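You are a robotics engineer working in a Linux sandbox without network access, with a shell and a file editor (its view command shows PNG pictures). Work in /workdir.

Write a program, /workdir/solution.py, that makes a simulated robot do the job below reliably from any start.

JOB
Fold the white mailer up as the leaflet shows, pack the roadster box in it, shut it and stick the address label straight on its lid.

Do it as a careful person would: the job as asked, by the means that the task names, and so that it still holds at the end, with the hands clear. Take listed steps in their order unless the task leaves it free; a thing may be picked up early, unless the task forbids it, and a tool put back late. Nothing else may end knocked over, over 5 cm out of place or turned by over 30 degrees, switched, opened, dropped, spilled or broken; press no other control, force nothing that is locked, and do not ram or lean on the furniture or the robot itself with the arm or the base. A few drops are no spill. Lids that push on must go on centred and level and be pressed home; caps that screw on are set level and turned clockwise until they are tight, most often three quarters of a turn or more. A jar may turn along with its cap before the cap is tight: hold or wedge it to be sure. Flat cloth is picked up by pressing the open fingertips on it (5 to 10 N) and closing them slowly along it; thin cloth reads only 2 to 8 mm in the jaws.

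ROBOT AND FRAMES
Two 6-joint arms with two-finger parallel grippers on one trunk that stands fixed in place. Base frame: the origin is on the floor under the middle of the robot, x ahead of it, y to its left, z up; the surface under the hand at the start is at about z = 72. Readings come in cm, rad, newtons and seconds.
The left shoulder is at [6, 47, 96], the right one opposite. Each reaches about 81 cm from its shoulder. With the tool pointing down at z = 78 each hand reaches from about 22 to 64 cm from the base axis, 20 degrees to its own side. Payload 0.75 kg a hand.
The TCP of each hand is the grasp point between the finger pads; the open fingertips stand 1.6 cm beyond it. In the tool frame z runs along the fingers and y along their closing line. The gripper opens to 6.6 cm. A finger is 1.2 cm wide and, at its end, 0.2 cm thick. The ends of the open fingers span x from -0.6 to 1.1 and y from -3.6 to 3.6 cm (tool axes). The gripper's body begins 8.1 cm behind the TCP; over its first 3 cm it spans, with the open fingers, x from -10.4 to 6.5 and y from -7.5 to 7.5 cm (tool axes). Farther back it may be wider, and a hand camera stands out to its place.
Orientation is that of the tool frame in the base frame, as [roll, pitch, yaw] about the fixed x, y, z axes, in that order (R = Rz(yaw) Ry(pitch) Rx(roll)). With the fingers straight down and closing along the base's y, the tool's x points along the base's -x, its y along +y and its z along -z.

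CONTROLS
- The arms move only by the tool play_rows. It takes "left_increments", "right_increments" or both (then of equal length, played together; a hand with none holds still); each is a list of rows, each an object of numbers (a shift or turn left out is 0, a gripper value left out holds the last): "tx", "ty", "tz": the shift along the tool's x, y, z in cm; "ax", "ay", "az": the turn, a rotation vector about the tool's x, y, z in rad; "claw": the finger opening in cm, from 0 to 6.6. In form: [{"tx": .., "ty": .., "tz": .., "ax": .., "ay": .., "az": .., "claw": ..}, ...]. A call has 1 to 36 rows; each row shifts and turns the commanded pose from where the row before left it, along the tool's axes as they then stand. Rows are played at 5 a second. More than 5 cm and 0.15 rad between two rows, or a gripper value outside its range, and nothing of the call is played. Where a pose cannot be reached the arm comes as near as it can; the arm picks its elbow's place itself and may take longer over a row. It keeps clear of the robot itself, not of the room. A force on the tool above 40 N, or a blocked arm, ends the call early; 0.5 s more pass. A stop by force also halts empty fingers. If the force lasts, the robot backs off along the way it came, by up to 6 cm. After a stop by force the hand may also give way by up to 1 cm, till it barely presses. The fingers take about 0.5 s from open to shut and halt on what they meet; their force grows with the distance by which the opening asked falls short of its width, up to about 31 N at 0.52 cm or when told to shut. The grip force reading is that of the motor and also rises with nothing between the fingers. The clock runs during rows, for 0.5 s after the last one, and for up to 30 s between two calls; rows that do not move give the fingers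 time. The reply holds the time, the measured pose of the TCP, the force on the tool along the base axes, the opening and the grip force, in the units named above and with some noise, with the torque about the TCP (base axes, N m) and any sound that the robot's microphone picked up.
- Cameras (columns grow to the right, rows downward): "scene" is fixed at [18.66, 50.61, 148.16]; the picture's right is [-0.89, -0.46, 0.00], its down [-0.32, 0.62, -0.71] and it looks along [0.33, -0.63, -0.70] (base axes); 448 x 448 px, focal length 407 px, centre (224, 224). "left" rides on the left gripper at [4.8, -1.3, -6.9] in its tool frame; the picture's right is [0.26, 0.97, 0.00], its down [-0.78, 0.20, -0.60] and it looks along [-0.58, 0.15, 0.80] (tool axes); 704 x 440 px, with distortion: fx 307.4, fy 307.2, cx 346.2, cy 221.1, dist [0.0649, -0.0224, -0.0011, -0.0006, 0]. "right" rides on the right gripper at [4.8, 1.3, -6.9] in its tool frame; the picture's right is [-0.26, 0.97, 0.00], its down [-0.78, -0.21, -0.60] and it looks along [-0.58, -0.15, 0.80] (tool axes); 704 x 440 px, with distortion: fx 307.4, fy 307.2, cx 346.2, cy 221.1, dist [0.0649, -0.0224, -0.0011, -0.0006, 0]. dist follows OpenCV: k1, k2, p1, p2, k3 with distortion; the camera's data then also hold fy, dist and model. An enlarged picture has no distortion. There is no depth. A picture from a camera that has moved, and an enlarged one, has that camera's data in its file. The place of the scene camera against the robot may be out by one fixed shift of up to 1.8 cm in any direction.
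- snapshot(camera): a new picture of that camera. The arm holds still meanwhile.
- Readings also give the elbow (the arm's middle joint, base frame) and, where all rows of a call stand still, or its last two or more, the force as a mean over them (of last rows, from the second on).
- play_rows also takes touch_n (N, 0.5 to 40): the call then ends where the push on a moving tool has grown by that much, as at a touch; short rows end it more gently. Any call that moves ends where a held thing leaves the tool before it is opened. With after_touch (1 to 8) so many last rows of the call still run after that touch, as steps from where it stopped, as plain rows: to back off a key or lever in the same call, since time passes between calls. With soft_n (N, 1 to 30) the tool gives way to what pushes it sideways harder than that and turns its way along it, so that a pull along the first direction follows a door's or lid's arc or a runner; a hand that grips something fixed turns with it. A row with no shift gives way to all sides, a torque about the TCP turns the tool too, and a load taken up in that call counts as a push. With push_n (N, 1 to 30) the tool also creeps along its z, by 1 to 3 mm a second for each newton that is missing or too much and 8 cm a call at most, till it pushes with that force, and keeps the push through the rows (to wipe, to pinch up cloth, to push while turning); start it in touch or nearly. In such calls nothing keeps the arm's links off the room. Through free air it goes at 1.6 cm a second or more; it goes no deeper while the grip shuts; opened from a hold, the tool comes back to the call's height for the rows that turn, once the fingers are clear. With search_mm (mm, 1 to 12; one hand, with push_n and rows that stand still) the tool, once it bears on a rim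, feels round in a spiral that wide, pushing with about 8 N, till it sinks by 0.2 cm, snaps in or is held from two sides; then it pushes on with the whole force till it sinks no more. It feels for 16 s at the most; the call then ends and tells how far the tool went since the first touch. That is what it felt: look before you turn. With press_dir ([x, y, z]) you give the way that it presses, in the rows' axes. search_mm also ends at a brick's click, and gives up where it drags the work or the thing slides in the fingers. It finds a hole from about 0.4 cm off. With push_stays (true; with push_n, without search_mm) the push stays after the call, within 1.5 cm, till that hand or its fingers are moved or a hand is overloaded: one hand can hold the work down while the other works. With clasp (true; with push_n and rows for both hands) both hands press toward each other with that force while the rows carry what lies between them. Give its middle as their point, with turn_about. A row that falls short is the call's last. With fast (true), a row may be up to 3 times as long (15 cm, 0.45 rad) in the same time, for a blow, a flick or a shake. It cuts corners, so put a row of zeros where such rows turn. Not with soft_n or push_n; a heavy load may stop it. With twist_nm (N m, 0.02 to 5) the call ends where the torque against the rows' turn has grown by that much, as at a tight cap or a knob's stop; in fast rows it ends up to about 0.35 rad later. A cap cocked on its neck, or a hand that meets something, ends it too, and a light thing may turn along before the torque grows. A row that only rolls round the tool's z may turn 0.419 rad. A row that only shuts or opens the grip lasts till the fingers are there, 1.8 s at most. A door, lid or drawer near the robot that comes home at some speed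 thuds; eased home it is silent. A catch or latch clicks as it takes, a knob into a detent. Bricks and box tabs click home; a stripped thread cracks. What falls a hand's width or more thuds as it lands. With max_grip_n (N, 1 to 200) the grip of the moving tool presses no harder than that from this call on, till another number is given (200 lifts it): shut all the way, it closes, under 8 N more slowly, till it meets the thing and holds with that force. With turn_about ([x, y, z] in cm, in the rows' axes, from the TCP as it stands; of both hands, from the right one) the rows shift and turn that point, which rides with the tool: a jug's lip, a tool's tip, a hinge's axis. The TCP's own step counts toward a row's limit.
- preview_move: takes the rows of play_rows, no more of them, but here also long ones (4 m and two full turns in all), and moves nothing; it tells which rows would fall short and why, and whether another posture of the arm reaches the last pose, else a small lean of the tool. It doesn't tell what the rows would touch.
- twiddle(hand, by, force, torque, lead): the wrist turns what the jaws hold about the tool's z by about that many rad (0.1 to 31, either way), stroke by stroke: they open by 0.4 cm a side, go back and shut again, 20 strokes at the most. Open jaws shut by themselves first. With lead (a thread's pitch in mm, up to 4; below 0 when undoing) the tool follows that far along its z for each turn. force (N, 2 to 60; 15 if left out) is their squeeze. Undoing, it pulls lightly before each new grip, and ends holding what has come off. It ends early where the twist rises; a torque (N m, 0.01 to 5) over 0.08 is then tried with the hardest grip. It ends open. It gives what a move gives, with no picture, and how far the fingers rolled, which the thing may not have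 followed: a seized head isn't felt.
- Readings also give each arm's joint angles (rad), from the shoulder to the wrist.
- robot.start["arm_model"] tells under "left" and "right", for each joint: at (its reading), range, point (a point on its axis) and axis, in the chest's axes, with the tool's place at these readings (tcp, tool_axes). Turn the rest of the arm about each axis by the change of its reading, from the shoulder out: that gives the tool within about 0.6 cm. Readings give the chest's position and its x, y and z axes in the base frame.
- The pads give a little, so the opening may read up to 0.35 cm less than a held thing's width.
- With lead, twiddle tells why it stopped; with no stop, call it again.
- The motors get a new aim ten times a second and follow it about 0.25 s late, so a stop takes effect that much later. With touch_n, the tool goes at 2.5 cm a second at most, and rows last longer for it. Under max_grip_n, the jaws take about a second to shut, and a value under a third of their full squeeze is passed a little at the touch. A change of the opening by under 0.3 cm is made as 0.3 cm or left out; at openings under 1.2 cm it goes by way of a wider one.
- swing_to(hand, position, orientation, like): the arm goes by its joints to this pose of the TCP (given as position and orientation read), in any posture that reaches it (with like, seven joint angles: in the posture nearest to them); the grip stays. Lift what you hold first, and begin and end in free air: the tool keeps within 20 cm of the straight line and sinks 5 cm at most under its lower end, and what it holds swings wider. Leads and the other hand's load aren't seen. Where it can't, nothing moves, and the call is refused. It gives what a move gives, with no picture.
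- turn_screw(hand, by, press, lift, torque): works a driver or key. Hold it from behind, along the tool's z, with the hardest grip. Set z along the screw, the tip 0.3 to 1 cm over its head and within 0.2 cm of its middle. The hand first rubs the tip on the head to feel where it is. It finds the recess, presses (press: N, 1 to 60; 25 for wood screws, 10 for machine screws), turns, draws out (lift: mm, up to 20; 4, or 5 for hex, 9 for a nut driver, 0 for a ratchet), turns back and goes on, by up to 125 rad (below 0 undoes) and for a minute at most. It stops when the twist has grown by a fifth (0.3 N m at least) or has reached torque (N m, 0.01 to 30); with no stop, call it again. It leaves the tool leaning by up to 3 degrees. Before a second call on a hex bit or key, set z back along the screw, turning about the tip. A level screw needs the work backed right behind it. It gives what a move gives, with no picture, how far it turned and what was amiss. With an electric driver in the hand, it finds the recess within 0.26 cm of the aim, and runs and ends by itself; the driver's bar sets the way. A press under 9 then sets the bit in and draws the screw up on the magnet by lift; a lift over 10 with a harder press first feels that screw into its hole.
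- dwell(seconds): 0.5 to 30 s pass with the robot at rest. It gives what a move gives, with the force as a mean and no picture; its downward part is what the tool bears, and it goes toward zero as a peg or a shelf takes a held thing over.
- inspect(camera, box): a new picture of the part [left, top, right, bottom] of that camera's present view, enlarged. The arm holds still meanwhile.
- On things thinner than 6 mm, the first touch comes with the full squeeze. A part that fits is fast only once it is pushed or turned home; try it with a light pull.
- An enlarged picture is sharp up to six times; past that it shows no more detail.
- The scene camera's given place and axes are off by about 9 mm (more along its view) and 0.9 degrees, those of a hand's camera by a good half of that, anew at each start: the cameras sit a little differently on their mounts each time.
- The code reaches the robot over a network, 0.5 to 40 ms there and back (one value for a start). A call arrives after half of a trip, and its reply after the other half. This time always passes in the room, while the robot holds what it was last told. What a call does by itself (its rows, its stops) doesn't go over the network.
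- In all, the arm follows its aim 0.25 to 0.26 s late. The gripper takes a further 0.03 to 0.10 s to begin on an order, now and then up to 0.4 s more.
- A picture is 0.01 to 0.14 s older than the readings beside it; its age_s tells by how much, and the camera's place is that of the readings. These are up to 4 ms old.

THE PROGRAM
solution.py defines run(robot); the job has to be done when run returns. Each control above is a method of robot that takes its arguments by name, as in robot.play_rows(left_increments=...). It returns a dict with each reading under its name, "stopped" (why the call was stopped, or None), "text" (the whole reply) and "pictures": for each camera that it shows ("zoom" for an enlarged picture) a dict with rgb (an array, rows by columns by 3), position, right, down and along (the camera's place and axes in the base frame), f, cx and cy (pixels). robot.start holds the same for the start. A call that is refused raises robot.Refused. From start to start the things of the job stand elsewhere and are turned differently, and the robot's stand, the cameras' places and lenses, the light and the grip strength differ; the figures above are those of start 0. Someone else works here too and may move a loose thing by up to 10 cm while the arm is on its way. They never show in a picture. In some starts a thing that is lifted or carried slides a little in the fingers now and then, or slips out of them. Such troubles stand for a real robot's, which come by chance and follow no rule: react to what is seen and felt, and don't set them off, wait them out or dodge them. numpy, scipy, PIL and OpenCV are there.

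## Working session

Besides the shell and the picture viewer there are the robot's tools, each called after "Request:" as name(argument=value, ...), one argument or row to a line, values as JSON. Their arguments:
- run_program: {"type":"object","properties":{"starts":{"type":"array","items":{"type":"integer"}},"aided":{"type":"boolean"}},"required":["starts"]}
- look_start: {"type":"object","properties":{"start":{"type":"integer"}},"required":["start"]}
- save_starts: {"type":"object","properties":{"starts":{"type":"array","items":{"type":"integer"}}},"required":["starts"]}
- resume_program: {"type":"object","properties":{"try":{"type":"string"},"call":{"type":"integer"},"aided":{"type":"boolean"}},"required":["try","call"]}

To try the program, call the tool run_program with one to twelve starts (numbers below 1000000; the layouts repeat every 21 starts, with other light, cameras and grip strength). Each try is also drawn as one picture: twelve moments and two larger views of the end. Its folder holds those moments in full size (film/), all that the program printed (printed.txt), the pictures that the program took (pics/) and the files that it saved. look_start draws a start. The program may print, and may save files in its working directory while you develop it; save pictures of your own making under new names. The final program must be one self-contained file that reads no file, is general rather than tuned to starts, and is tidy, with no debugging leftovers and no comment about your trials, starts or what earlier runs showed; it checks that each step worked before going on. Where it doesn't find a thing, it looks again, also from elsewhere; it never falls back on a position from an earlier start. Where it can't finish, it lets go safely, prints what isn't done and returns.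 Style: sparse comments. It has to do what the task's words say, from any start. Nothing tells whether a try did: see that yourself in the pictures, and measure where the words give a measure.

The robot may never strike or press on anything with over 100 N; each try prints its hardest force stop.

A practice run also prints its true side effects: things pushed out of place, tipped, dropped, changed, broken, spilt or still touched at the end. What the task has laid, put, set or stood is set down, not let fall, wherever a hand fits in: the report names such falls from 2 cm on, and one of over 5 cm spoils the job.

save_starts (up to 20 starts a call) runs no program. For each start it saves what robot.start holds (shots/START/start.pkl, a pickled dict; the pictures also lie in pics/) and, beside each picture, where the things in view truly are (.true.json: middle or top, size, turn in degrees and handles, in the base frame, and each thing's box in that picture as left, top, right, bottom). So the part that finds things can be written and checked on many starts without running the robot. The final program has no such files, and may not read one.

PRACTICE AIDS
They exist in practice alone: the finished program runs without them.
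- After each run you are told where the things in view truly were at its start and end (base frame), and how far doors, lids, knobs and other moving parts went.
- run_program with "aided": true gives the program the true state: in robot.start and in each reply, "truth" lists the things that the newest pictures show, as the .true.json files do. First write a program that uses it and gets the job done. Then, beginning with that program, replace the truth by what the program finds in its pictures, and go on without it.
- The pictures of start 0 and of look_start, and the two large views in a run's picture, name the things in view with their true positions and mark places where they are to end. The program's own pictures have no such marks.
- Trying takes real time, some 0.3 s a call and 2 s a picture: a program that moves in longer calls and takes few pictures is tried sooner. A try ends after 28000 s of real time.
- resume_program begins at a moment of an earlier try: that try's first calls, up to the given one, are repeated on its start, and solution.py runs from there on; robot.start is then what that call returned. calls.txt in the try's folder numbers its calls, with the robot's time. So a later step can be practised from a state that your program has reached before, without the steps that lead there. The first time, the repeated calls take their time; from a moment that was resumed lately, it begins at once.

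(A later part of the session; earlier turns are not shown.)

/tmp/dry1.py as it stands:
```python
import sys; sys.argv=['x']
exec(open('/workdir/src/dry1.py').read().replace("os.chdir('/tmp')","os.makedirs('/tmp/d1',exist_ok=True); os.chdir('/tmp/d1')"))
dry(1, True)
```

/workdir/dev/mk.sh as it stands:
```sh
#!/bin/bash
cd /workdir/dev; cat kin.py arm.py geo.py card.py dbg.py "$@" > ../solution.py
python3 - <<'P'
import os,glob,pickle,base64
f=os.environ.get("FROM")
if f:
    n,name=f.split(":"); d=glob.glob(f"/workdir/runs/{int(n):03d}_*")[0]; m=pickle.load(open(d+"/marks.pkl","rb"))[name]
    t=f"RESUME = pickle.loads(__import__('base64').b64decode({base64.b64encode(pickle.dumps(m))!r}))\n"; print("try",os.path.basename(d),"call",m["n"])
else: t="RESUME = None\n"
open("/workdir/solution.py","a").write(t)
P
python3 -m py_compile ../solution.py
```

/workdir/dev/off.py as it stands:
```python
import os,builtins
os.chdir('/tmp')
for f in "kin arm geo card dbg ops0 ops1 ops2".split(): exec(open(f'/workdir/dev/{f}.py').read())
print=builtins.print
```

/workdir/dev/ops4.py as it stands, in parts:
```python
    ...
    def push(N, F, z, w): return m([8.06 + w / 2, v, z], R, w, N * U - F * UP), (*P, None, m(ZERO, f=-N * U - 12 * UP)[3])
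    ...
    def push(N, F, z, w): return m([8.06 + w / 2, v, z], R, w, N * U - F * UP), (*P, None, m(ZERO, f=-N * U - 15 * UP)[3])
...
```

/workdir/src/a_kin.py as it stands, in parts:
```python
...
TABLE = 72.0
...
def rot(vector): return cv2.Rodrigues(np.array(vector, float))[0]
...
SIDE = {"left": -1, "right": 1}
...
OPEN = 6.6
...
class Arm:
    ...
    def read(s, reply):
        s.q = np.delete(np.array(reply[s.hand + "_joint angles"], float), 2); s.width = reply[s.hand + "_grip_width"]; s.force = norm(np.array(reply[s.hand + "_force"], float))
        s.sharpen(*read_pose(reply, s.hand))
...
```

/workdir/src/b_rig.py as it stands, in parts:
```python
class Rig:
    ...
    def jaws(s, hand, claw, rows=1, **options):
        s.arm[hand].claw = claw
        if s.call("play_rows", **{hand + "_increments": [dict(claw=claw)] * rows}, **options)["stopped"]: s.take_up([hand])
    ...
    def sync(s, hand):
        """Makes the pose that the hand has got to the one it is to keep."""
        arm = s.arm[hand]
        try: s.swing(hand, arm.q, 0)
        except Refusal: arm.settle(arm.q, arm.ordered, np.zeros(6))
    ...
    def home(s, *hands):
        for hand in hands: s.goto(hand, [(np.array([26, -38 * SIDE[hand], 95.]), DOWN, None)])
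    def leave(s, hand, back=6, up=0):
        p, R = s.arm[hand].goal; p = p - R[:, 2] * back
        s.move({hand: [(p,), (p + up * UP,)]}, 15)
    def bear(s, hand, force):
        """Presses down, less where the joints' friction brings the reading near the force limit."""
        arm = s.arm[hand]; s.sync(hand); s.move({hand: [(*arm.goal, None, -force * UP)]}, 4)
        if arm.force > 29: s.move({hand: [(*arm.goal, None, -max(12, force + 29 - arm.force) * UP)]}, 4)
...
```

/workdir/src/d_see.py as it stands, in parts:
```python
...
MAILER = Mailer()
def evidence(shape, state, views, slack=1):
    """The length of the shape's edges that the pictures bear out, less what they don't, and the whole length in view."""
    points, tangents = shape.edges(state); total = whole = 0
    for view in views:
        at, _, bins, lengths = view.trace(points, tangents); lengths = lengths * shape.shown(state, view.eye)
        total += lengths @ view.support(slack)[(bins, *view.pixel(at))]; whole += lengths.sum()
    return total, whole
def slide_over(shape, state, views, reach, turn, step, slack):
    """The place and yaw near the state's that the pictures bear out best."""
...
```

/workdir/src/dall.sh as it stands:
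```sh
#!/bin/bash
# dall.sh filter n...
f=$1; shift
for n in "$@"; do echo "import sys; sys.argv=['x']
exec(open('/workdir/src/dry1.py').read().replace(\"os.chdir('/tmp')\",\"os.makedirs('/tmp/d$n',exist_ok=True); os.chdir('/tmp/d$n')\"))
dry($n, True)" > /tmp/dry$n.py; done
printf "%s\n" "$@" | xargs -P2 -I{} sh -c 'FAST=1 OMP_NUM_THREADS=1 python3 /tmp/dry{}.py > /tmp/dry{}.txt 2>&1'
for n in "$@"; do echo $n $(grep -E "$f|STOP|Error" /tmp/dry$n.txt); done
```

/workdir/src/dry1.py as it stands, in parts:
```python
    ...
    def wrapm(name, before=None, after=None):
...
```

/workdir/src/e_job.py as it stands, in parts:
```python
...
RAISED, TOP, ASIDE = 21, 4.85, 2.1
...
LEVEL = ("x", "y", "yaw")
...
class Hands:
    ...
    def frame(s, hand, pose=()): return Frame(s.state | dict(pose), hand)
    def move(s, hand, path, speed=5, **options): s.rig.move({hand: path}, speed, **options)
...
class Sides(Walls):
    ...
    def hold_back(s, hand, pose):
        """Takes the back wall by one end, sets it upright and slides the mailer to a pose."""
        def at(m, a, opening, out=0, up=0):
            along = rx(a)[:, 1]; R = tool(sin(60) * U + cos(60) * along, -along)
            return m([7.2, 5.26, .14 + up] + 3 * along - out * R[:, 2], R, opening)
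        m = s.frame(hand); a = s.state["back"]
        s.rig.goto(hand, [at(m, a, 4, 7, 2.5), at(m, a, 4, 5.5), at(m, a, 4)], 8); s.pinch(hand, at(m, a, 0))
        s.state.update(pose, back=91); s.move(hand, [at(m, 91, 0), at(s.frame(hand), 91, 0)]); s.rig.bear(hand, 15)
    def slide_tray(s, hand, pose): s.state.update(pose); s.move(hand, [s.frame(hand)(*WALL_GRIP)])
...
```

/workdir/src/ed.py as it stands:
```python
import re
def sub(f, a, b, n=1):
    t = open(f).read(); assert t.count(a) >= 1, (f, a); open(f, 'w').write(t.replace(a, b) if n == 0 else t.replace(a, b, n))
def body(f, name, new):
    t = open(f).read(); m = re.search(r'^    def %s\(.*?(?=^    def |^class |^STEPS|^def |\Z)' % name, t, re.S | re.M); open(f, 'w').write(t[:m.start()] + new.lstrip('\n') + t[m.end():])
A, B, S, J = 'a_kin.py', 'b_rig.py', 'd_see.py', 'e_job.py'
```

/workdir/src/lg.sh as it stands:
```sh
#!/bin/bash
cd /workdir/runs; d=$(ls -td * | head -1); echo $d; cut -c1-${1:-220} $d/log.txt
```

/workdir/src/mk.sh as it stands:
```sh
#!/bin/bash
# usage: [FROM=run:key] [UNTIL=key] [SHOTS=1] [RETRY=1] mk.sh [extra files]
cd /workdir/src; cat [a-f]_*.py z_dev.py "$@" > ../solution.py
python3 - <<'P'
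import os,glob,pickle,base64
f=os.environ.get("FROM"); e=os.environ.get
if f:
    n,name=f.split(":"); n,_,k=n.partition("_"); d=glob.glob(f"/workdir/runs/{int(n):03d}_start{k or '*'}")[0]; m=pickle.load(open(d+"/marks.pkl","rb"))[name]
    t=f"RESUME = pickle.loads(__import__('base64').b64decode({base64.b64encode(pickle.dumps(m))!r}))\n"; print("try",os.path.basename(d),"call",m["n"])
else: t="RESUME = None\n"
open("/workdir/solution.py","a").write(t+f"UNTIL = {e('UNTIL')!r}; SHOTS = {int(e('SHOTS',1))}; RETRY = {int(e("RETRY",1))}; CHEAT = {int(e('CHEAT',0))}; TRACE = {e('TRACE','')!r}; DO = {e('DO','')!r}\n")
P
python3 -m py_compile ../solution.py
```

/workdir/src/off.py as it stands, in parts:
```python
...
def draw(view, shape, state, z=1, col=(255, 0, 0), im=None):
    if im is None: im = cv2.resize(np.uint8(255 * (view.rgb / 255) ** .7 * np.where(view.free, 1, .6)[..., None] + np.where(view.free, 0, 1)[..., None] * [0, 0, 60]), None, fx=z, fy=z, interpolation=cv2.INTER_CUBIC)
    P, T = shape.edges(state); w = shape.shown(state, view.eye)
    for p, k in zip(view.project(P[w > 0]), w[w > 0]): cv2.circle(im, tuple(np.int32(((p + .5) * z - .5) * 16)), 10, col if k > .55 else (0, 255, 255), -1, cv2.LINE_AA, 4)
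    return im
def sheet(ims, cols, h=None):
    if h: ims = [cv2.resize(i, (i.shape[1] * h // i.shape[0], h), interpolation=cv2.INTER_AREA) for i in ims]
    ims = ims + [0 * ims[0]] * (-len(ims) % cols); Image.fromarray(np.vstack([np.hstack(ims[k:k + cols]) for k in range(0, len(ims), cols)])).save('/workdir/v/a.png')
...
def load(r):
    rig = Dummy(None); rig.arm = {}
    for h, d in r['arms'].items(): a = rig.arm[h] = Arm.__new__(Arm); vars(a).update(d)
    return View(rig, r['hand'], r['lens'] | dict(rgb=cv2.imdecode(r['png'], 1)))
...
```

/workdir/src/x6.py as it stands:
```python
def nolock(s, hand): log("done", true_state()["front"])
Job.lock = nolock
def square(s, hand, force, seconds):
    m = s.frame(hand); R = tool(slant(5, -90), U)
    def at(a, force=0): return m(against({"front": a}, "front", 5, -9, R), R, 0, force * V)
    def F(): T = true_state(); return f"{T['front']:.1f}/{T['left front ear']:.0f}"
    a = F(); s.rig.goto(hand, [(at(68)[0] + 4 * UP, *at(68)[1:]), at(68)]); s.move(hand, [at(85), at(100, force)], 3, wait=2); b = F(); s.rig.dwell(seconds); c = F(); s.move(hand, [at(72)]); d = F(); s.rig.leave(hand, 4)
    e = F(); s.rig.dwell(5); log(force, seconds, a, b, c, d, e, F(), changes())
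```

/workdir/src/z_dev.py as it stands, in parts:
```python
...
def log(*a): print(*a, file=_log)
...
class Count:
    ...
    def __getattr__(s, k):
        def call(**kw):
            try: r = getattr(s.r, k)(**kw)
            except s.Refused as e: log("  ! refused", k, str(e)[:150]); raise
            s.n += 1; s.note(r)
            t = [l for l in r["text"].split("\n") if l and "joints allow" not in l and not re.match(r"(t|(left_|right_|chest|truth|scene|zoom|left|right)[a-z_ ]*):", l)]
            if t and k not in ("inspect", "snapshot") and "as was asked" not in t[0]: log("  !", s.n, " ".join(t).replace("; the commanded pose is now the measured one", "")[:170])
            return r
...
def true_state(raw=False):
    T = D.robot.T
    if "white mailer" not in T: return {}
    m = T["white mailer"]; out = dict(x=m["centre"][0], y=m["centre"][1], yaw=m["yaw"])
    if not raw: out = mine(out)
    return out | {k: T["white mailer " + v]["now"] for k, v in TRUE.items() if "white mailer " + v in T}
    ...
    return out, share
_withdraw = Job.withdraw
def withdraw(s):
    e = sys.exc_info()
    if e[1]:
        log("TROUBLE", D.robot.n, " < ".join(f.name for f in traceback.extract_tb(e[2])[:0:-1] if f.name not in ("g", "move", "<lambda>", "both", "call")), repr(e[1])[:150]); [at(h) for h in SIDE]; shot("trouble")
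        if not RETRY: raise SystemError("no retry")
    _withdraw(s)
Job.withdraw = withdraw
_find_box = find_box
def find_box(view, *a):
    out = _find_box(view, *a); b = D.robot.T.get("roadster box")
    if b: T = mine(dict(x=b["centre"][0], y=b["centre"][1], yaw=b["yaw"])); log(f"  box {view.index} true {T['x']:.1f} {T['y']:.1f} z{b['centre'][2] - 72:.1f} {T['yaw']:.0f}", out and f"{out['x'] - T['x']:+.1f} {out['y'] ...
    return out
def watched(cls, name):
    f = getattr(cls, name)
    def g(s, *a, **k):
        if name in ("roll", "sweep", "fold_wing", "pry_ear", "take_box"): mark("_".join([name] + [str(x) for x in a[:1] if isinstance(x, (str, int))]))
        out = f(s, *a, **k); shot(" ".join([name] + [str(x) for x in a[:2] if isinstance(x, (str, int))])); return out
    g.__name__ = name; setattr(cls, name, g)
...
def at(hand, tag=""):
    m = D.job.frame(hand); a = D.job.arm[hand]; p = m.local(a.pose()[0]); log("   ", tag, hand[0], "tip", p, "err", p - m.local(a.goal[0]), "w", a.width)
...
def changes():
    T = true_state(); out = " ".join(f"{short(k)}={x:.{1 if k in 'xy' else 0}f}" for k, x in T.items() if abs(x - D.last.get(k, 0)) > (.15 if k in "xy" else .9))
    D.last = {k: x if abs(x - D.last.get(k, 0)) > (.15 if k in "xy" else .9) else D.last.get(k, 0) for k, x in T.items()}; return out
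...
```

Request:
resume_program(
  try="140_start2",
  call=292,
  aided=true,
)

```text
start 2: the program ran to its end; ended at 543 s after 40 calls; force stops 0; side effects: parcel back is still touched; parcel left side is still touched; parcel left inner is still touched; parcel right dust is still touched; picture: runs/142_start2/film.png
truly, at the start (base frame, cm): white mailer middle [26.8, -6.6, 72.1], turned -90.0 degrees; roadster box middle [45.3, 11.2, 73.7], turned -39.0 degrees; white mailer inside top [27.2, -6.6, 72.3], turned -90.0 degrees; address label middle [41.4, -34.8, 79.5], turned -98.0 degrees; label feeder middle [45.7, -35.4, 75.7], turned -98.0 degrees; white mailer left back ear middle [34.4, 4.1, 72.1], turned to 0.0 degrees (shut 90.0, open 0.0); white mailer left lid wing middle [42.2, 2.7, 72.1], turned to 0.0 degrees (shut 90.0, open 0.0); white mailer left outer wall middle [26.9, 4.6, 72.1], turned to -0.0 degrees (shut 90.0, open 0.0); white mailer left wall top middle [26.9, 7.4, 72.1], turned to 0.0 degrees (shut 90.0, open 0.0); white mailer back wall middle [34.5, -6.7, 72.1], turned to -0.0 degrees (shut 90.0, open 0.0); white mailer left inner wall middle [26.9, 10.0, 72.1], turned to 0.0 degrees (shut 90.0, open 0.0); white mailer lid middle [42.0, -6.7, 72.1], turned to -0.0 degrees (shut 90.0, open 0.0); white mailer left front ear middle [19.4, 4.2, 72.1], turned to -0.0 degrees (shut 90.0, open 0.0); white mailer tuck flap middle [49.1, -6.7, 72.1], turned to 0.0 degrees (shut 90.0, open 0.0); white mailer right inner wall middle [26.8, -23.3, 72.1], turned to 0.0 degrees (shut 90.0, open 0.0); white mailer right lid wing middle [42.1, -16.1, 72.1], turned to 0.0 degrees (shut 90.0, open 0.0)
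truly, at the end (base frame, cm): white mailer middle [35.9, 3.1, 72.1], turned -94.0 degrees; roadster box middle [57.8, 20.5, 73.7], turned -90.0 degrees; white mailer inside top [36.3, 3.1, 72.3], turned -94.0 degrees; address label middle [41.4, -34.8, 79.5], turned -98.0 degrees; white mailer left wall top middle [36.5, 11.7, 76.9], turned to 98.3 degrees (shut 90.0, open 0.0); white mailer left inner wall middle [36.3, 10.1, 74.9], turned to 49.4 degrees (shut 90.0, open 0.0); white mailer left outer wall middle [36.5, 12.0, 74.6], turned to 88.6 degrees (shut 90.0, open 0.0); white mailer left front ear middle [33.3, 11.8, 74.5], turned to 89.3 degrees (shut 90.0, open 0.0); white mailer right back ear middle [40.4, -8.0, 74.4], turned to -1.1 degrees (shut 90.0, open 0.0); white mailer left back ear middle [39.4, 11.4, 74.4], turned to 89.4 degrees (shut 90.0, open 0.0); white mailer right lid wing middle [41.4, -6.7, 82.1], turned to 4.3 degrees (shut 90.0, open 0.0); white mailer right outer wall middle [35.2, -8.1, 72.2], turned to 0.9 degrees (shut 90.0, open 0.0); white mailer right wall top middle [35.0, -10.8, 72.2], turned to 1.2 degrees (shut 90.0, open 0.0); white mailer back wall middle [41.1, 2.8, 74.6], turned to 91.6 degrees (shut 90.0, open 0.0); white mailer front wall middle [30.5, 3.5, 74.5], turned to 86.9 degrees (shut 90.0, open 0.0); white mailer left lid wing middle [42.8, 12.1, 82.0], turned to 0.7 degrees (shut 90.0, open 0.0)
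truly, parts that move: white mailer left back ear turns from 90 (shut) to 0 (open) degrees: 0 at the start, 0 to 90 on the way, 89.4 at the end; white mailer left lid wing turns from 90 (shut) to 0 (open) degrees: 0 at the start, 0 to 1 on the way, 0.7 at the end; white mailer left outer wall turns from 90 (shut) to 0 (open) degrees: -0 at the start, -0 to 90.5 on the way, 88.6 at the end; white mailer left wall top turns from 90 (shut) to 0 (open) degrees: 0 at the start, 0 to 98.4 on the way, 98.3 at the end; white mailer back wall turns from 90 (shut) to 0 (open) degrees: -0 at the start, -0 to 92.6 on the way, 91.6 at the end; white mailer left inner wall turns from 90 (shut) to 0 (open) degrees: 0 at the start, 0 to 49.4 on the way, 49.4 at the end; white mailer lid turns from 90 (shut) to 0 (open) degrees: -0 at the start, -14.7 to -0 on the way, -14.7 at the end; white mailer left front ear turns from 90 (shut) to 0 (open) degrees: -0 at the start, -0 to 90 on the way, 89.3 at the end
```

```bash
cd /workdir/src; ./lg.sh 160; cd ../runs; for d in 140*; do grep -h "lever_wall -1" $d/log.txt | cut -c1-100; done
```

```text
142_start2
3 2 88.6/84 92.7/88 92.7/88 88.6/84 88.6/84 88.6/84 x=35.5 y=3.5 yaw=-94 F=89 B=92 lid=-14 LFE=84 LBE=88 LW=1 LO=44 LT=32 LI=1 RFE=-21 RBE=-1 RW=3 RO=1 RT=1
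3 25 88.6/84 92.7/88 92.7/88 88.6/84 88.6/84 88.6/84 x=35.7
7 10 88.6/84 92.7/88 92.8/88 88.6/84 88.6/84 88.6/84 y=3.3
     324 roll l [16.5 -2.4 4.4] e[0. -0.1 0.2] w6.2 LO=47 
     325 roll l [13.6 -2.4 5.7] e[-0.1 -0.1 0.2] w6.2 LFE=86 LO=61 LT=35 
     326 roll l [10.2 -2. 5.8] e[-0.5 -0.1 0.1] w6.2 LFE=90 LBE=90 LO=90 LT=40 
     327 roll l [9.5 -1.5 5.4] e[-0.3 -0.1 -0. ] w6.2 LT=64 LI=7 
     328 roll l [9.3 -0.9 4.9] e[-0.1 0. 0.3] w6.2 LT=67 LI=32 
     329 roll l [8.5 -0.6 3.9] e[-0.2 -0. 0.1] w4.6 F=87 LO=88 LT=98 LI=30 RW=4 
     330 roll l [7.8 -0.7 3.2] e[-0.1 -0.1 0.1] w3.2 LI=42 
     331 roll l [7.4 -0.6 2.6] e[-0.3 0. 0.3] w2.5 LI=49 
done 86.9
  label u 37.42 v 8.13 z 7.50 yaw -4 lid -15 flap -0
== end @332 sim 543 real 154 cpu 1
  [138] lever_wall -1: x=36.1 y=-2.6 yaw=-88 F=89 LFE=3 RFE=-21
  [143] lever_wall -1: y=-1.9 F=88 LFE=3 RFE=-20
  [139] lever_wall -1: y=-2.6 yaw=-91 F=88 LFE=0 RFE=-21
  [139] lever_wall -1: y=-2.8 F=89 LFE=2 RFE=-22
  [209] lever_wall -1: x=35.3 y=-2.0 F=89 LFE=4 RFE=-20
  [140] lever_wall -1: y=-1.9 F=89 LFE=1 RFE=-21
  [138] lever_wall -1: F=87 LFE=4 RFE=-14
  [140] lever_wall -1: y=-2.2 F=89 LFE=2 RFE=-21
  [203] lever_wall -1: x=34.6 y=-2.1 F=88 LFE=2 RFE=-20
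  [125] lever_wall -1: y=-1.9 F=88 LFE=2 RFE=-20
```

```bash
cd /workdir/src; cat > /tmp/v.py <<'E'
exec(open('/workdir/src/off.py').read())
for d in sorted(glob.glob('/workdir/runs/140_*')):
    R=[r for r in pickle.load(open(d+'/views.pkl','rb')) if r['stage']=='left_side']
    print(d[-8:],[(r['true']['back'],r['true']['front']) for r in R[:6:2]])
E
python3 /tmp/v.py; cat >> x6.py <<'E'
def tilt(s, by):
    m = s.frame("right"); arm = s.arm["right"]; p, R = arm.goal; c = m(np.array([0, 5.26, .14]))[0]; Q = rot(m.R[:, 0] * np.radians(by))
    s.move("right", [(c + Q @ (p - c), Q @ R, None, arm.push)], 2, wait=2); log("B", true_state()["back"], changes())
E
FROM=140_2:roll_left DO='log(true_state()["back"]); tilt(s,-2); s.roll("left")' SHOTS=0 RETRY=0 TRACE=roll,lock ./mk.sh x6.py
```

```text
0_start1 [(77.4, 88.1), (91.2, 88.1), (91.5, 83.5)]
_start11 [(76.6, 88.0), (91.9, 87.9), (91.8, 82.4)]
_start12 [(76.6, 87.9), (91.2, 87.9), (90.9, 83.0)]
_start13 [(76.7, 88.6), (90.8, 88.5), (91.6, 83.1)]
_start14 [(76.3, 88.3), (90.6, 88.2), (90.7, 82.9)]
_start15 [(68.5, 88.4), (91.5, 88.4), (91.1, 82.4)]
_start16 [(76.7, 86.6), (92.0, 86.5), (91.5, 81.1)]
_start17 []
0_start2 [(77.3, 88.4), (92.3, 88.3), (91.8, 82.8)]
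0_start3 [(77.3, 88.1), (92.0, 88.0), (91.8, 83.4)]
0_start4 []
0_start8 [(77.3, 87.9), (91.6, 87.8), (91.7, 82.1)]
try 140_start2 call 292
```

Request:
resume_program(
  try="140_start2",
  call=292,
  aided=true,
)

```text
start 2: the program ran to its end; ended at 463 s after 14 calls; force stops 0; side effects: parcel back is still touched; parcel left side is still touched; parcel left inner is still touched; parcel right dust is still touched; picture: runs/143_start2/film.png
truly, at the start (base frame, cm): white mailer middle [26.8, -6.6, 72.1], turned -90.0 degrees; roadster box middle [45.3, 11.2, 73.7], turned -39.0 degrees; white mailer inside top [27.2, -6.6, 72.3], turned -90.0 degrees; address label middle [41.4, -34.8, 79.5], turned -98.0 degrees; label feeder middle [45.7, -35.4, 75.7], turned -98.0 degrees; white mailer left back ear middle [34.4, 4.1, 72.1], turned to 0.0 degrees (shut 90.0, open 0.0); white mailer left lid wing middle [42.2, 2.7, 72.1], turned to 0.0 degrees (shut 90.0, open 0.0); white mailer left outer wall middle [26.9, 4.6, 72.1], turned to -0.0 degrees (shut 90.0, open 0.0); white mailer left wall top middle [26.9, 7.4, 72.1], turned to 0.0 degrees (shut 90.0, open 0.0); white mailer back wall middle [34.5, -6.7, 72.1], turned to -0.0 degrees (shut 90.0, open 0.0); white mailer left inner wall middle [26.9, 10.0, 72.1], turned to 0.0 degrees (shut 90.0, open 0.0); white mailer lid middle [42.0, -6.7, 72.1], turned to -0.0 degrees (shut 90.0, open 0.0); white mailer left front ear middle [19.4, 4.2, 72.1], turned to -0.0 degrees (shut 90.0, open 0.0); white mailer tuck flap middle [49.1, -6.7, 72.1], turned to 0.0 degrees (shut 90.0, open 0.0); white mailer right inner wall middle [26.8, -23.3, 72.1], turned to 0.0 degrees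 (shut 90.0, open 0.0); white mailer right lid wing middle [42.1, -16.1, 72.1], turned to 0.0 degrees (shut 90.0, open 0.0)
truly, at the end (base frame, cm): white mailer middle [35.6, 3.2, 72.1], turned -92.0 degrees; roadster box middle [57.8, 20.5, 73.7], turned -90.0 degrees; white mailer inside top [36.0, 3.2, 72.3], turned -92.0 degrees; address label middle [41.4, -34.8, 79.5], turned -98.0 degrees; white mailer left wall top middle [35.9, 11.8, 76.9], turned to 98.5 degrees (shut 90.0, open 0.0); white mailer left inner wall middle [35.8, 10.1, 74.9], turned to 47.6 degrees (shut 90.0, open 0.0); white mailer left outer wall middle [35.9, 12.1, 74.6], turned to 88.7 degrees (shut 90.0, open 0.0); white mailer right back ear middle [40.5, -7.7, 74.4], turned to -1.2 degrees (shut 90.0, open 0.0); white mailer left front ear middle [32.8, 11.9, 74.5], turned to 89.4 degrees (shut 90.0, open 0.0); white mailer left back ear middle [38.9, 11.7, 74.4], turned to 89.4 degrees (shut 90.0, open 0.0); white mailer right lid wing middle [41.6, -6.4, 82.0], turned to 4.7 degrees (shut 90.0, open 0.0); white mailer right outer wall middle [35.2, -8.0, 72.2], turned to 1.0 degrees (shut 90.0, open 0.0); white mailer right wall top middle [35.1, -10.7, 72.2], turned to 1.3 degrees (shut 90.0, open 0.0); white mailer back wall middle [40.8, 3.1, 74.6], turned to 90.3 degrees (shut 90.0, open 0.0); white mailer front wall middle [30.2, 3.4, 74.5], turned to 87.0 degrees (shut 90.0, open 0.0); white mailer left lid wing middle [42.4, 12.4, 82.0], turned to 1.0 degrees (shut 90.0, open 0.0)
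truly, parts that move: white mailer left back ear turns from 90 (shut) to 0 (open) degrees: 0 at the start, 0 to 90 on the way, 89.4 at the end; white mailer left lid wing turns from 90 (shut) to 0 (open) degrees: 0 at the start, 0 to 1 on the way, 1 at the end; white mailer left outer wall turns from 90 (shut) to 0 (open) degrees: -0 at the start, -0 to 90.5 on the way, 88.7 at the end; white mailer left wall top turns from 90 (shut) to 0 (open) degrees: 0 at the start, 0 to 98.5 on the way, 98.5 at the end; white mailer back wall turns from 90 (shut) to 0 (open) degrees: -0 at the start, -0 to 92.5 on the way, 90.3 at the end; white mailer left inner wall turns from 90 (shut) to 0 (open) degrees: 0 at the start, 0 to 47.6 on the way, 47.6 at the end; white mailer lid turns from 90 (shut) to 0 (open) degrees: -0 at the start, -14.3 to -0 on the way, -14.3 at the end; white mailer left front ear turns from 90 (shut) to 0 (open) degrees: -0 at the start, -0 to 90 on the way, 89.4 at the end
```

```bash
cd /workdir/src; ./lg.sh 160
```

```text
143_start2
92.5
B 90.8 x=35.4 y=3.5 yaw=-93 F=89 B=91 lid=-14 LFE=84 LBE=88 LW=1 LO=44 LT=32 LI=1 RFE=-21 RBE=-1 RW=4 RO=1 RT=1
     298 roll l [16.5 -2.2 4.4] e[0. 0. 0.2] w6.2 yaw=-92 LBE=86 LO=46 RW=4 
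     299 roll l [13.6 -2.1 5.7] e[-0.2 0.1 0.3] w6.2 LFE=86 LBE=88 LO=62 LT=35 
     300 roll l [10.2 -2. 6. ] e[-0.5 -0.1 0.3] w6.2 LFE=90 LBE=90 LO=90 LT=38 
     301 roll l [9.5 -1.5 5.5] e[-0.3 -0.1 0.1] w6.2 LT=62 LI=6 
     302 roll l [9.2 -1. 4.8] e[-0.2 -0.1 0.1] w6.2 LT=89 LI=8 
     303 roll l [8.5 -0.6 3.9] e[-0.1 0. 0.1] w4.6 LO=87 LT=92 LI=34 
     304 roll l [7.7 -0.8 3.2] e[-0.1 -0.2 0.1] w3.2 F=87 LO=88 LT=98 LI=39 
     305 roll l [7.5 -0.6 2.7] e[-0.3 -0. 0.4] w2.6 LI=48 
done 87.0
  label u 37.77 v 7.12 z 7.50 yaw -6 lid -14 flap -0
== end @306 sim 463 real 30 cpu 1
```

```bash
cd /workdir/runs; sed -n '/== back_wall/,/== left_side/p' 140_start14/log.txt | cut -c1-170; sed -n '/== back_wall/,/== left_side/p' 140_start1/log.txt | grep -v "stops so far: 1, the hardest at 40 N$" | cut -c1-170; sed -n 188,200p ../src/e_job.py | cut -c1-260; grep -h "^  !" 140*/log.txt | sed 's/  ! [0-9]* //; s/stops so far: 1, the hardest at 40 N *//; s/row [0-9]*/row N/' | sort | uniq -c | sort -rn | cut -c1-170 | head -20
```

```text
== back_wall @218 sim 302 real 339 cpu 17
  fit 222 r2.4 0.55 x=35.1+0.07 y=-2.2-0.07 yaw=-90-0.0 | F=89 B=-0 lid=0
  [242] pry_ear 1: y=-2.2
TROUBLE 249 pinch < lever_wall < back_wall Trouble('the fingers missed the card')
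     l tip [9.48 7.92 0.8 ] err [ 0.13 -0.04 -0.19] w 0.08
     r tip [0.28 1.65 0.7 ] err [ 0.34  0.14 -0.02] w 6.55
  [250] trouble: yaw=-91
  fit 273 r2.4 0.55 x=35.2-0.01 y=-2.3-0.06 yaw=-91+0.6 | F=89 B=-0 lid=0
  [292] pry_ear 1: x=35.1 y=-2.4 LBE=25
  [300] pinch left: LBE=43
  [307] lever_wall 1: B=27 LBE=12
  [315] pinch left: B=56 lid=6 LW=1
  [326] overfold 30 30: x=33.7 B=76 lid=-15 LBE=6 RBE=-1
  fit 335 r2.4 0.48 x=33.7+0.00 y=-2.5+0.01 yaw=-91+0.7 | F=88 B=77 lid=-14
== left_side @338 sim 488 real 559 cpu 25
== back_wall @147 sim 212 real 241 cpu 12
  fit 151 r2.4 0.57 x=35.8+0.06 y=-2.9-0.09 yaw=-88-0.2 | F=89 B=0 lid=-0
  [171] pry_ear 1: x=35.8 y=-3.0
  ! 176 stops so far: 1, the hardest at 40 N stopped in row 5 (right hand): the force on the tool passed its limit at 40 N (the readings are from after the stop)
TROUBLE 176 lever_wall < back_wall Trouble('stopped in row 5 (right hand): the force on the tool passed its limit at 40 N (the readings are from after the stop); the comm
     l tip [10.51  7.92  2.73] err [-1.46  0.52 -0.31] w 6.52
     r tip [0.5  1.5  0.67] err [ 0.59  0.15 -0.03] w 6.57
  [177] trouble: y=-3.3 yaw=-89
  fit 199 r2.4 -0.05 x=37.3-0.31 y=5.1-5.09 yaw=-87+3.0 B=1+17 | F=90 B=18 lid=0
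  fit 199 r12 0.17 x=37.3+1.02 y=5.1-0.60 yaw=-87-3.7 F=89+4 lid=1+9 | F=92 B=3 lid=9
  fit 207 r2.4 -0.07 x=37.3-0.04 y=5.1-5.58 yaw=-87+3.1 lid=1-4 | F=88 B=-0 lid=-3
  fit 207 r12 0.18 x=37.3+0.45 y=5.1-0.51 yaw=-87-2.0 F=89-13 B=1+7 | F=76 B=8 lid=-1
  [224] drag: x=34.8 y=-0.8 yaw=-86 lid=7 LBE=1 LW=1 RW=1
  fit 233 r2.4 0.57 x=34.8+0.06 y=-0.8-0.05 yaw=-86-0.2 | F=88 B=1 lid=-1
  ! 244 stops so far: 1, the hardest at 40 N stopped in row 5 (left hand): the force on the tool changed by as much as was asked; the commanded pose now lies on the row's
  [253] pry_ear 1: lid=-0 LBE=29
  [261] pinch left: LBE=42
  [268] lever_wall 1: y=-1.0 B=27 LBE=14
  [276] pinch left: B=55 lid=7
  [287] overfold 30 30: x=33.5 y=-1.2 yaw=-90 B=77 lid=-17 LBE=6 LW=-0 RBE=-1
  fit 296 r2.4 0.44 x=33.5+0.01 y=-1.2-0.07 yaw=-90+0.1 F=88+4 | F=92 B=78 lid=-17
== left_side @299 sim 442 real 516 cpu 33
        def at(a, behind, force=0):
            along = slant(90 - a, 90 * end); back = np.array([1, end * behind, 1]); ear = unit(back - along * (back @ along))
            push = force * (8 * slant(a, -90 * end) - np.interp(a, [70, 110], [0, 9]) * UP); hinge = [8.5, end * np.interp(a, [45, 120], [5.26, 4.8]), .14]
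            return m(hinge + (3 - .3 * end) * along + 1.2 * ear, tool(back, -end * along), 0, push), (*held, None, m.R @ (-push * V - 19 * UP))
        held = s.arm["right"].goal; first = at(*angles[0])[0]; over = [at(a, behind, 1) for a, behind in angles[1:]]; top, behind = angles[-1]
        if angles[0][0]: s.rig.goto("left", [(first[0] - 7 * first[1][:, 2], first[1], 4), first[:2]], 8, then=[own for own, _ in over])
        else:
            s.rig.goto("left", [under(16, 7.4, 4), under(14.3, 7.4, .7)], 8, then=[own for own, _ in over])
            s.move("left", [under(12.6, 7.4, .5), under(11, 7.8, .7), under(9.8, 8, .9, 4), (*first[:2], 1.2)], 4)
        s.pinch("left", first, 16)
        s.both("left", over); s.rig.dwell(seconds)
        s.both("left", [at(a, behind) for a in np.linspace(top, .62 * top - 5, 4)[1:]], 6); s.rig.let_go("left", 7, 3, 2.5)
    def front_wall(s):
    811 
    130 stops so far: 2, the hardest at 40 N
     54 stopped in row N (left hand): the held thing left the tool
     21   ! refused swing_to it found no way there; nothing moved
     13 stopped in row N (right hand): the held thing left the tool
     10 heard: click, click
      3 stopped in row N (right hand): the force on the tool passed its limit at 40 N (the readings are from after the stop)
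      2 stopped (right hand): the held thing left the tool
      2 heard: click, click stopped in row N (right hand): the held thing left the tool
      2 heard: click, click 
      1 stops so far: 2, the hardest at 40 N stopped in row N (right hand): the arm was blocked
      1 stopped in row N (left hand): the force on the tool changed by as much as was asked; the commanded pose now lies on the row's line, a
      1 stopped (left hand): the held thing left the tool
      1 stopped (left hand): the force on the tool passed its limit at 40 N (the readings are from after the stop)
      1 heard: thud stops so far: 2, the hardest at 40 N
      1 heard: thud stopped (right hand): the held thing left the tool
      1 heard: thud 
      1 heard: thud
      1 heard: click, click stopped in row N (left hand): the held thing left the tool
      1 heard: click, click stopped (left hand): the held thing left the tool
```

```bash
cd /workdir/src; cat > /tmp/v.py <<'E'
exec(open('/workdir/src/off.py').read())
d='/workdir/runs/140_start1'; R={r['n']:r for r in pickle.load(open(d+'/views.pkl','rb'))}; N=[n for n in pickle.load(open(d+'/notes.pkl','rb')) if n['views'][-1]==199 and n['reach']==12][0]
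V_=[load(R[k]) for k in N['views']]; T=N['state']|N['true']
print({k:round(x,1) for k,x in T.items() if abs(x)>1}); print({k:round(x,1) for k,x in N['state'].items() if abs(x)>1})
print('true',evidence(MAILER,T,V_),'out',evidence(MAILER,N['out'],V_))
st=slide_over(MAILER,N['state'],V_,12,40,1,7); print({k:round(st[k],1) for k in LEVEL})
st=slide_over(MAILER,st,V_,2.4,7.2,.3,2); print({k:round(st[k],1) for k in LEVEL})
sheet([draw(v,MAILER,T) for v in V_]+[cv2.resize(cv2.imread(d+'/d0177.png')[...,::-1],(704,440))],2)
E
python3 /tmp/v.py; sed -n 176,199p ../runs/140_start1/calls.txt | tr '\n' ';'
```

```text
{'front': 88.7, 'left front ear': 2.6, 'left back ear': 1.2, 'right front ear': -20.3, 'right wing': 1.3, 'x': np.float64(37.3), 'y': np.float64(5.1), 'yaw': -87.0}
{'front': np.float64(89.5), 'left front ear': np.float64(1.4), 'left wing': np.float64(-1.5), 'right front ear': np.float64(-19.4), 'right wing': np.float64(1.7), 'x': np.float64(35.9), 'y': np.float64(-3.0), 'yaw': np.float64(-88.2)}
true (np.float64(-135.91124510745092), np.float64(2694.2409581044076)) out (np.float64(460.3988458721995), np.float64(2680.4500065015854))
{'x': np.float64(37.9), 'y': np.float64(5.0), 'yaw': np.float64(-88.2)}
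{'x': np.float64(38.5), 'y': np.float64(4.4), 'yaw': np.float64(-91.8)}
176 248.9 s play_rows;177 248.9 s inspect;178 249.7 s swing_to;179 250.6 s play_rows;180 251.3 s swing_to;181 252.2 s play_rows;182 253.0 s swing_to;183 254.5 s play_rows;184 255.6 s swing_to;185 257.2 s swing_to;186 258.0 s swing_to;187 258.8 s swing_to;188 260.3 s play_rows;189 261.4 s swing_to;190 263.2 s swing_to;191 264.0 s swing_to;192 265.0 s swing_to;193 266.8 s swing_to;194 267.6 s swing_to;195 267.6 s snapshot;196 268.6 s swing_to;197 270.2 s swing_to;198 271.0 s swing_to;199 271.0 s snapshot;
```

View /workdir/v/a.png

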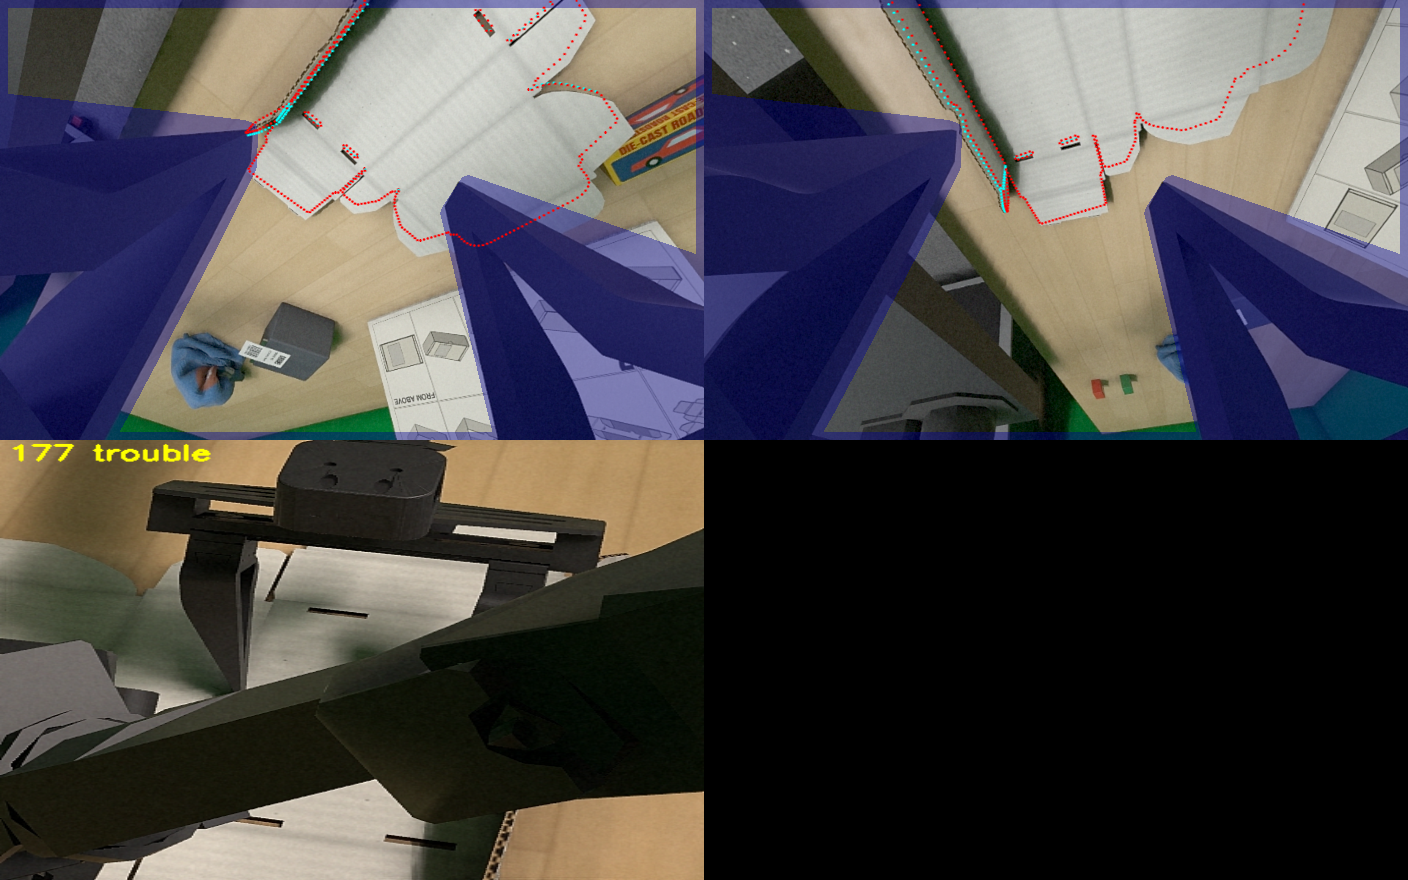

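```bash
cd /workdir/src; cat > /tmp/e.py <<'E'
exec(open('ed.py').read())
body(J,'withdraw','''
    def withdraw(s):
        """Lets go of whatever the hands hold and takes them clear; a hand that holds the mailer down goes last."""
        s.rig.height = RAISED; hands = sorted(SIDE if s.label_grip is None else ["left"], key=lambda hand: -s.arm[hand].push[2])
        if s.arm[hands[-1]].push[2] < -10:
            with suppress(Trouble): s.rig.bear(hands[-1], 12)
        for hand in hands:
            arm = s.arm[hand]
            with suppress(Trouble): s.rig.sync(hand)
            with suppress(Trouble): s.rig.jaws(hand, np.clip(arm.width + 1.5, 4, OPEN), 2, max_grip_n=200)
            for back, up in ((10, 2), (7, 2), (3, 4), (0, 6)):
                with suppress(Trouble):
                    s.rig.sync(hand)
                    if arm.goal[0][2] < TABLE + RAISED: s.rig.leave(hand, back, up)
                    break
            with suppress(Trouble): s.rig.home(hand)
''')
sub(J,'s.state.update(pose, back=91); s.move(hand, [at(m, 91, 0), at(s.frame(hand), 91, 0)])','s.state.update(pose, back=90); s.move(hand, [at(m, 89.3, 0), at(s.frame(hand), 89.3, 0)])')
sub('z_dev.py','''t = [l for l in r["text"].split("\\n") if l and''','''t = [l for l in r["text"].split("\\n") if l and "stops so far" not in l and''')
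E
python3 /tmp/e.py; TRACE=lock,roll SHOTS=1 ./mk.sh; timeout 500 ./dall.sh "STOP\|TROUBLE\|== end" 5 18; tail -5 /tmp/dry5.txt | cut -c1-200
```

```text
5 ["STOPPED SystemError('gave up')"]
18 ["STOPPED SystemError('gave up')"]
Trying again: the label stayed on its feeder
Trying again: the label stayed on its feeder
Trying again: the label stayed on its feeder
Trying again: the label stayed on its feeder
["STOPPED  SystemError('gave up')"]
```

```bash
cd /workdir/src; cat dry1.py | cut -c1-260
```

```text
exec(open('/workdir/src/off.py').read()); exec(open('/workdir/src/dry.py').read())
os.chdir('/tmp')
def dry(n, quiet=False, only=None, state=None):
    G={}; exec(open('/workdir/solution.py').read(),G); G['STIFFNESS']=1e6; G['SHOTS']=0; G['Arm'].lag=lambda s,q,run: np.zeros(6); G['CHEAT']=0
    f=Fake(n); J=G['Job']; i0=J.__init__
    def init(s,r):
        i0(s,r); f.job=s
        if state: s.rig.home(*SIDE); s.state.update(state); f.state.update(state); s.box=f.box=dict(G['SHELF']); s.rig.height=21*(state.get('lid',0)<80 and state.get('back',0)>30); f.stats={}
    J.__init__=init
    def wrapm(name, before=None, after=None):
        g=getattr(J,name)
        def h(s,*a,**k):
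            old=f.tag; f.tag=name
            if before: before(s,*a)
            out=g(s,*a,**k); f.tag=old
            if after: after(s,*a)
            return out
        h.__name__=name; setattr(J,name,h)
    for n_ in 'pry_ear lever_wall hold_back hold_side fold_ear sweep roll hold_flap fold_wing see_box see_label hold_base gauge overfold'.split(): wrapm(n_)
    wrapm('to_bench', None, lambda s,*a: f.state.update(s.state)); wrapm('drag', None, lambda s,*a: f.state.update(s.state))
    wrapm('look', lambda s,*a: f.state.update(s.state))
    wrapm('take_box', lambda s,*a: setattr(f,'pinch',4.2), lambda s,*a: setattr(f,'pinch',.25))
    if os.environ.get('FAST'): G['fit_mailer']=lambda state,*a: (state,1)
    def staged(step):
        def g(s):
            f.tag=step.__name__; out=step(s)
            if out: f.report(step.__name__)
            if step.__name__=='clear_box': f.box=dict(s.box)
            if step.__name__=='pack': f.box=dict(s.box)
            return out
        g.__name__=step.__name__; return g
    G['STEPS']=[(a,staged(b)) for a,b in G['STEPS'] if not only or b.__name__ in only]
    G['run'](f); t=open('log.txt').read(); print(t if not quiet else [l for l in t.split('\n') if 'STOPPED' in l] or '')
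TRAY=dict(front=90,back=88,lid=-6,**{f'{h} {k}':90 for h in SIDE for k in ('front ear','back ear','outer','top','inner')})

def part(n, only, **state): dry(n, True, only, dict(x=34.5, y=-1.5, yaw=-90) | state)
if __name__=='__main__':
    for n in sys.argv[1:]: dry(int(n), os.environ.get('FAST')) if n.isdigit() else eval(n)
```

```bash
cd /workdir/src; python3 - <<'E'
exec(open('ed.py').read())
sub('dry1.py',"    def staged(step):","""    import itertools; seq=itertools.cycle([1,0]); G['LABEL'].overlap=(lambda o: lambda *a: next(seq) if sys._getframe(1).f_code.co_name=='in_place' else o(*a))(G['LABEL'].overlap)
    stuck=[]; wrapm('peel', None, lambda s,*a: stuck.append(1)); G['find_print']=lambda view,lid,z: (1. if stuck and f.job.label_grip is None else 0., lid|dict(y=lid['y']-2.1))
    def staged(step):""")
E
timeout 500 ./dall.sh "STOP\|TROUBLE\|== end" 5 18; tail -4 /tmp/dry5.txt | cut -c1-250
```

```text
5
18
to_desk: calls 606 pics 74 t 888 {}
stick: calls 652 pics 85 t 952 {}
smooth: calls 681 pics 89 t 992 {}
```

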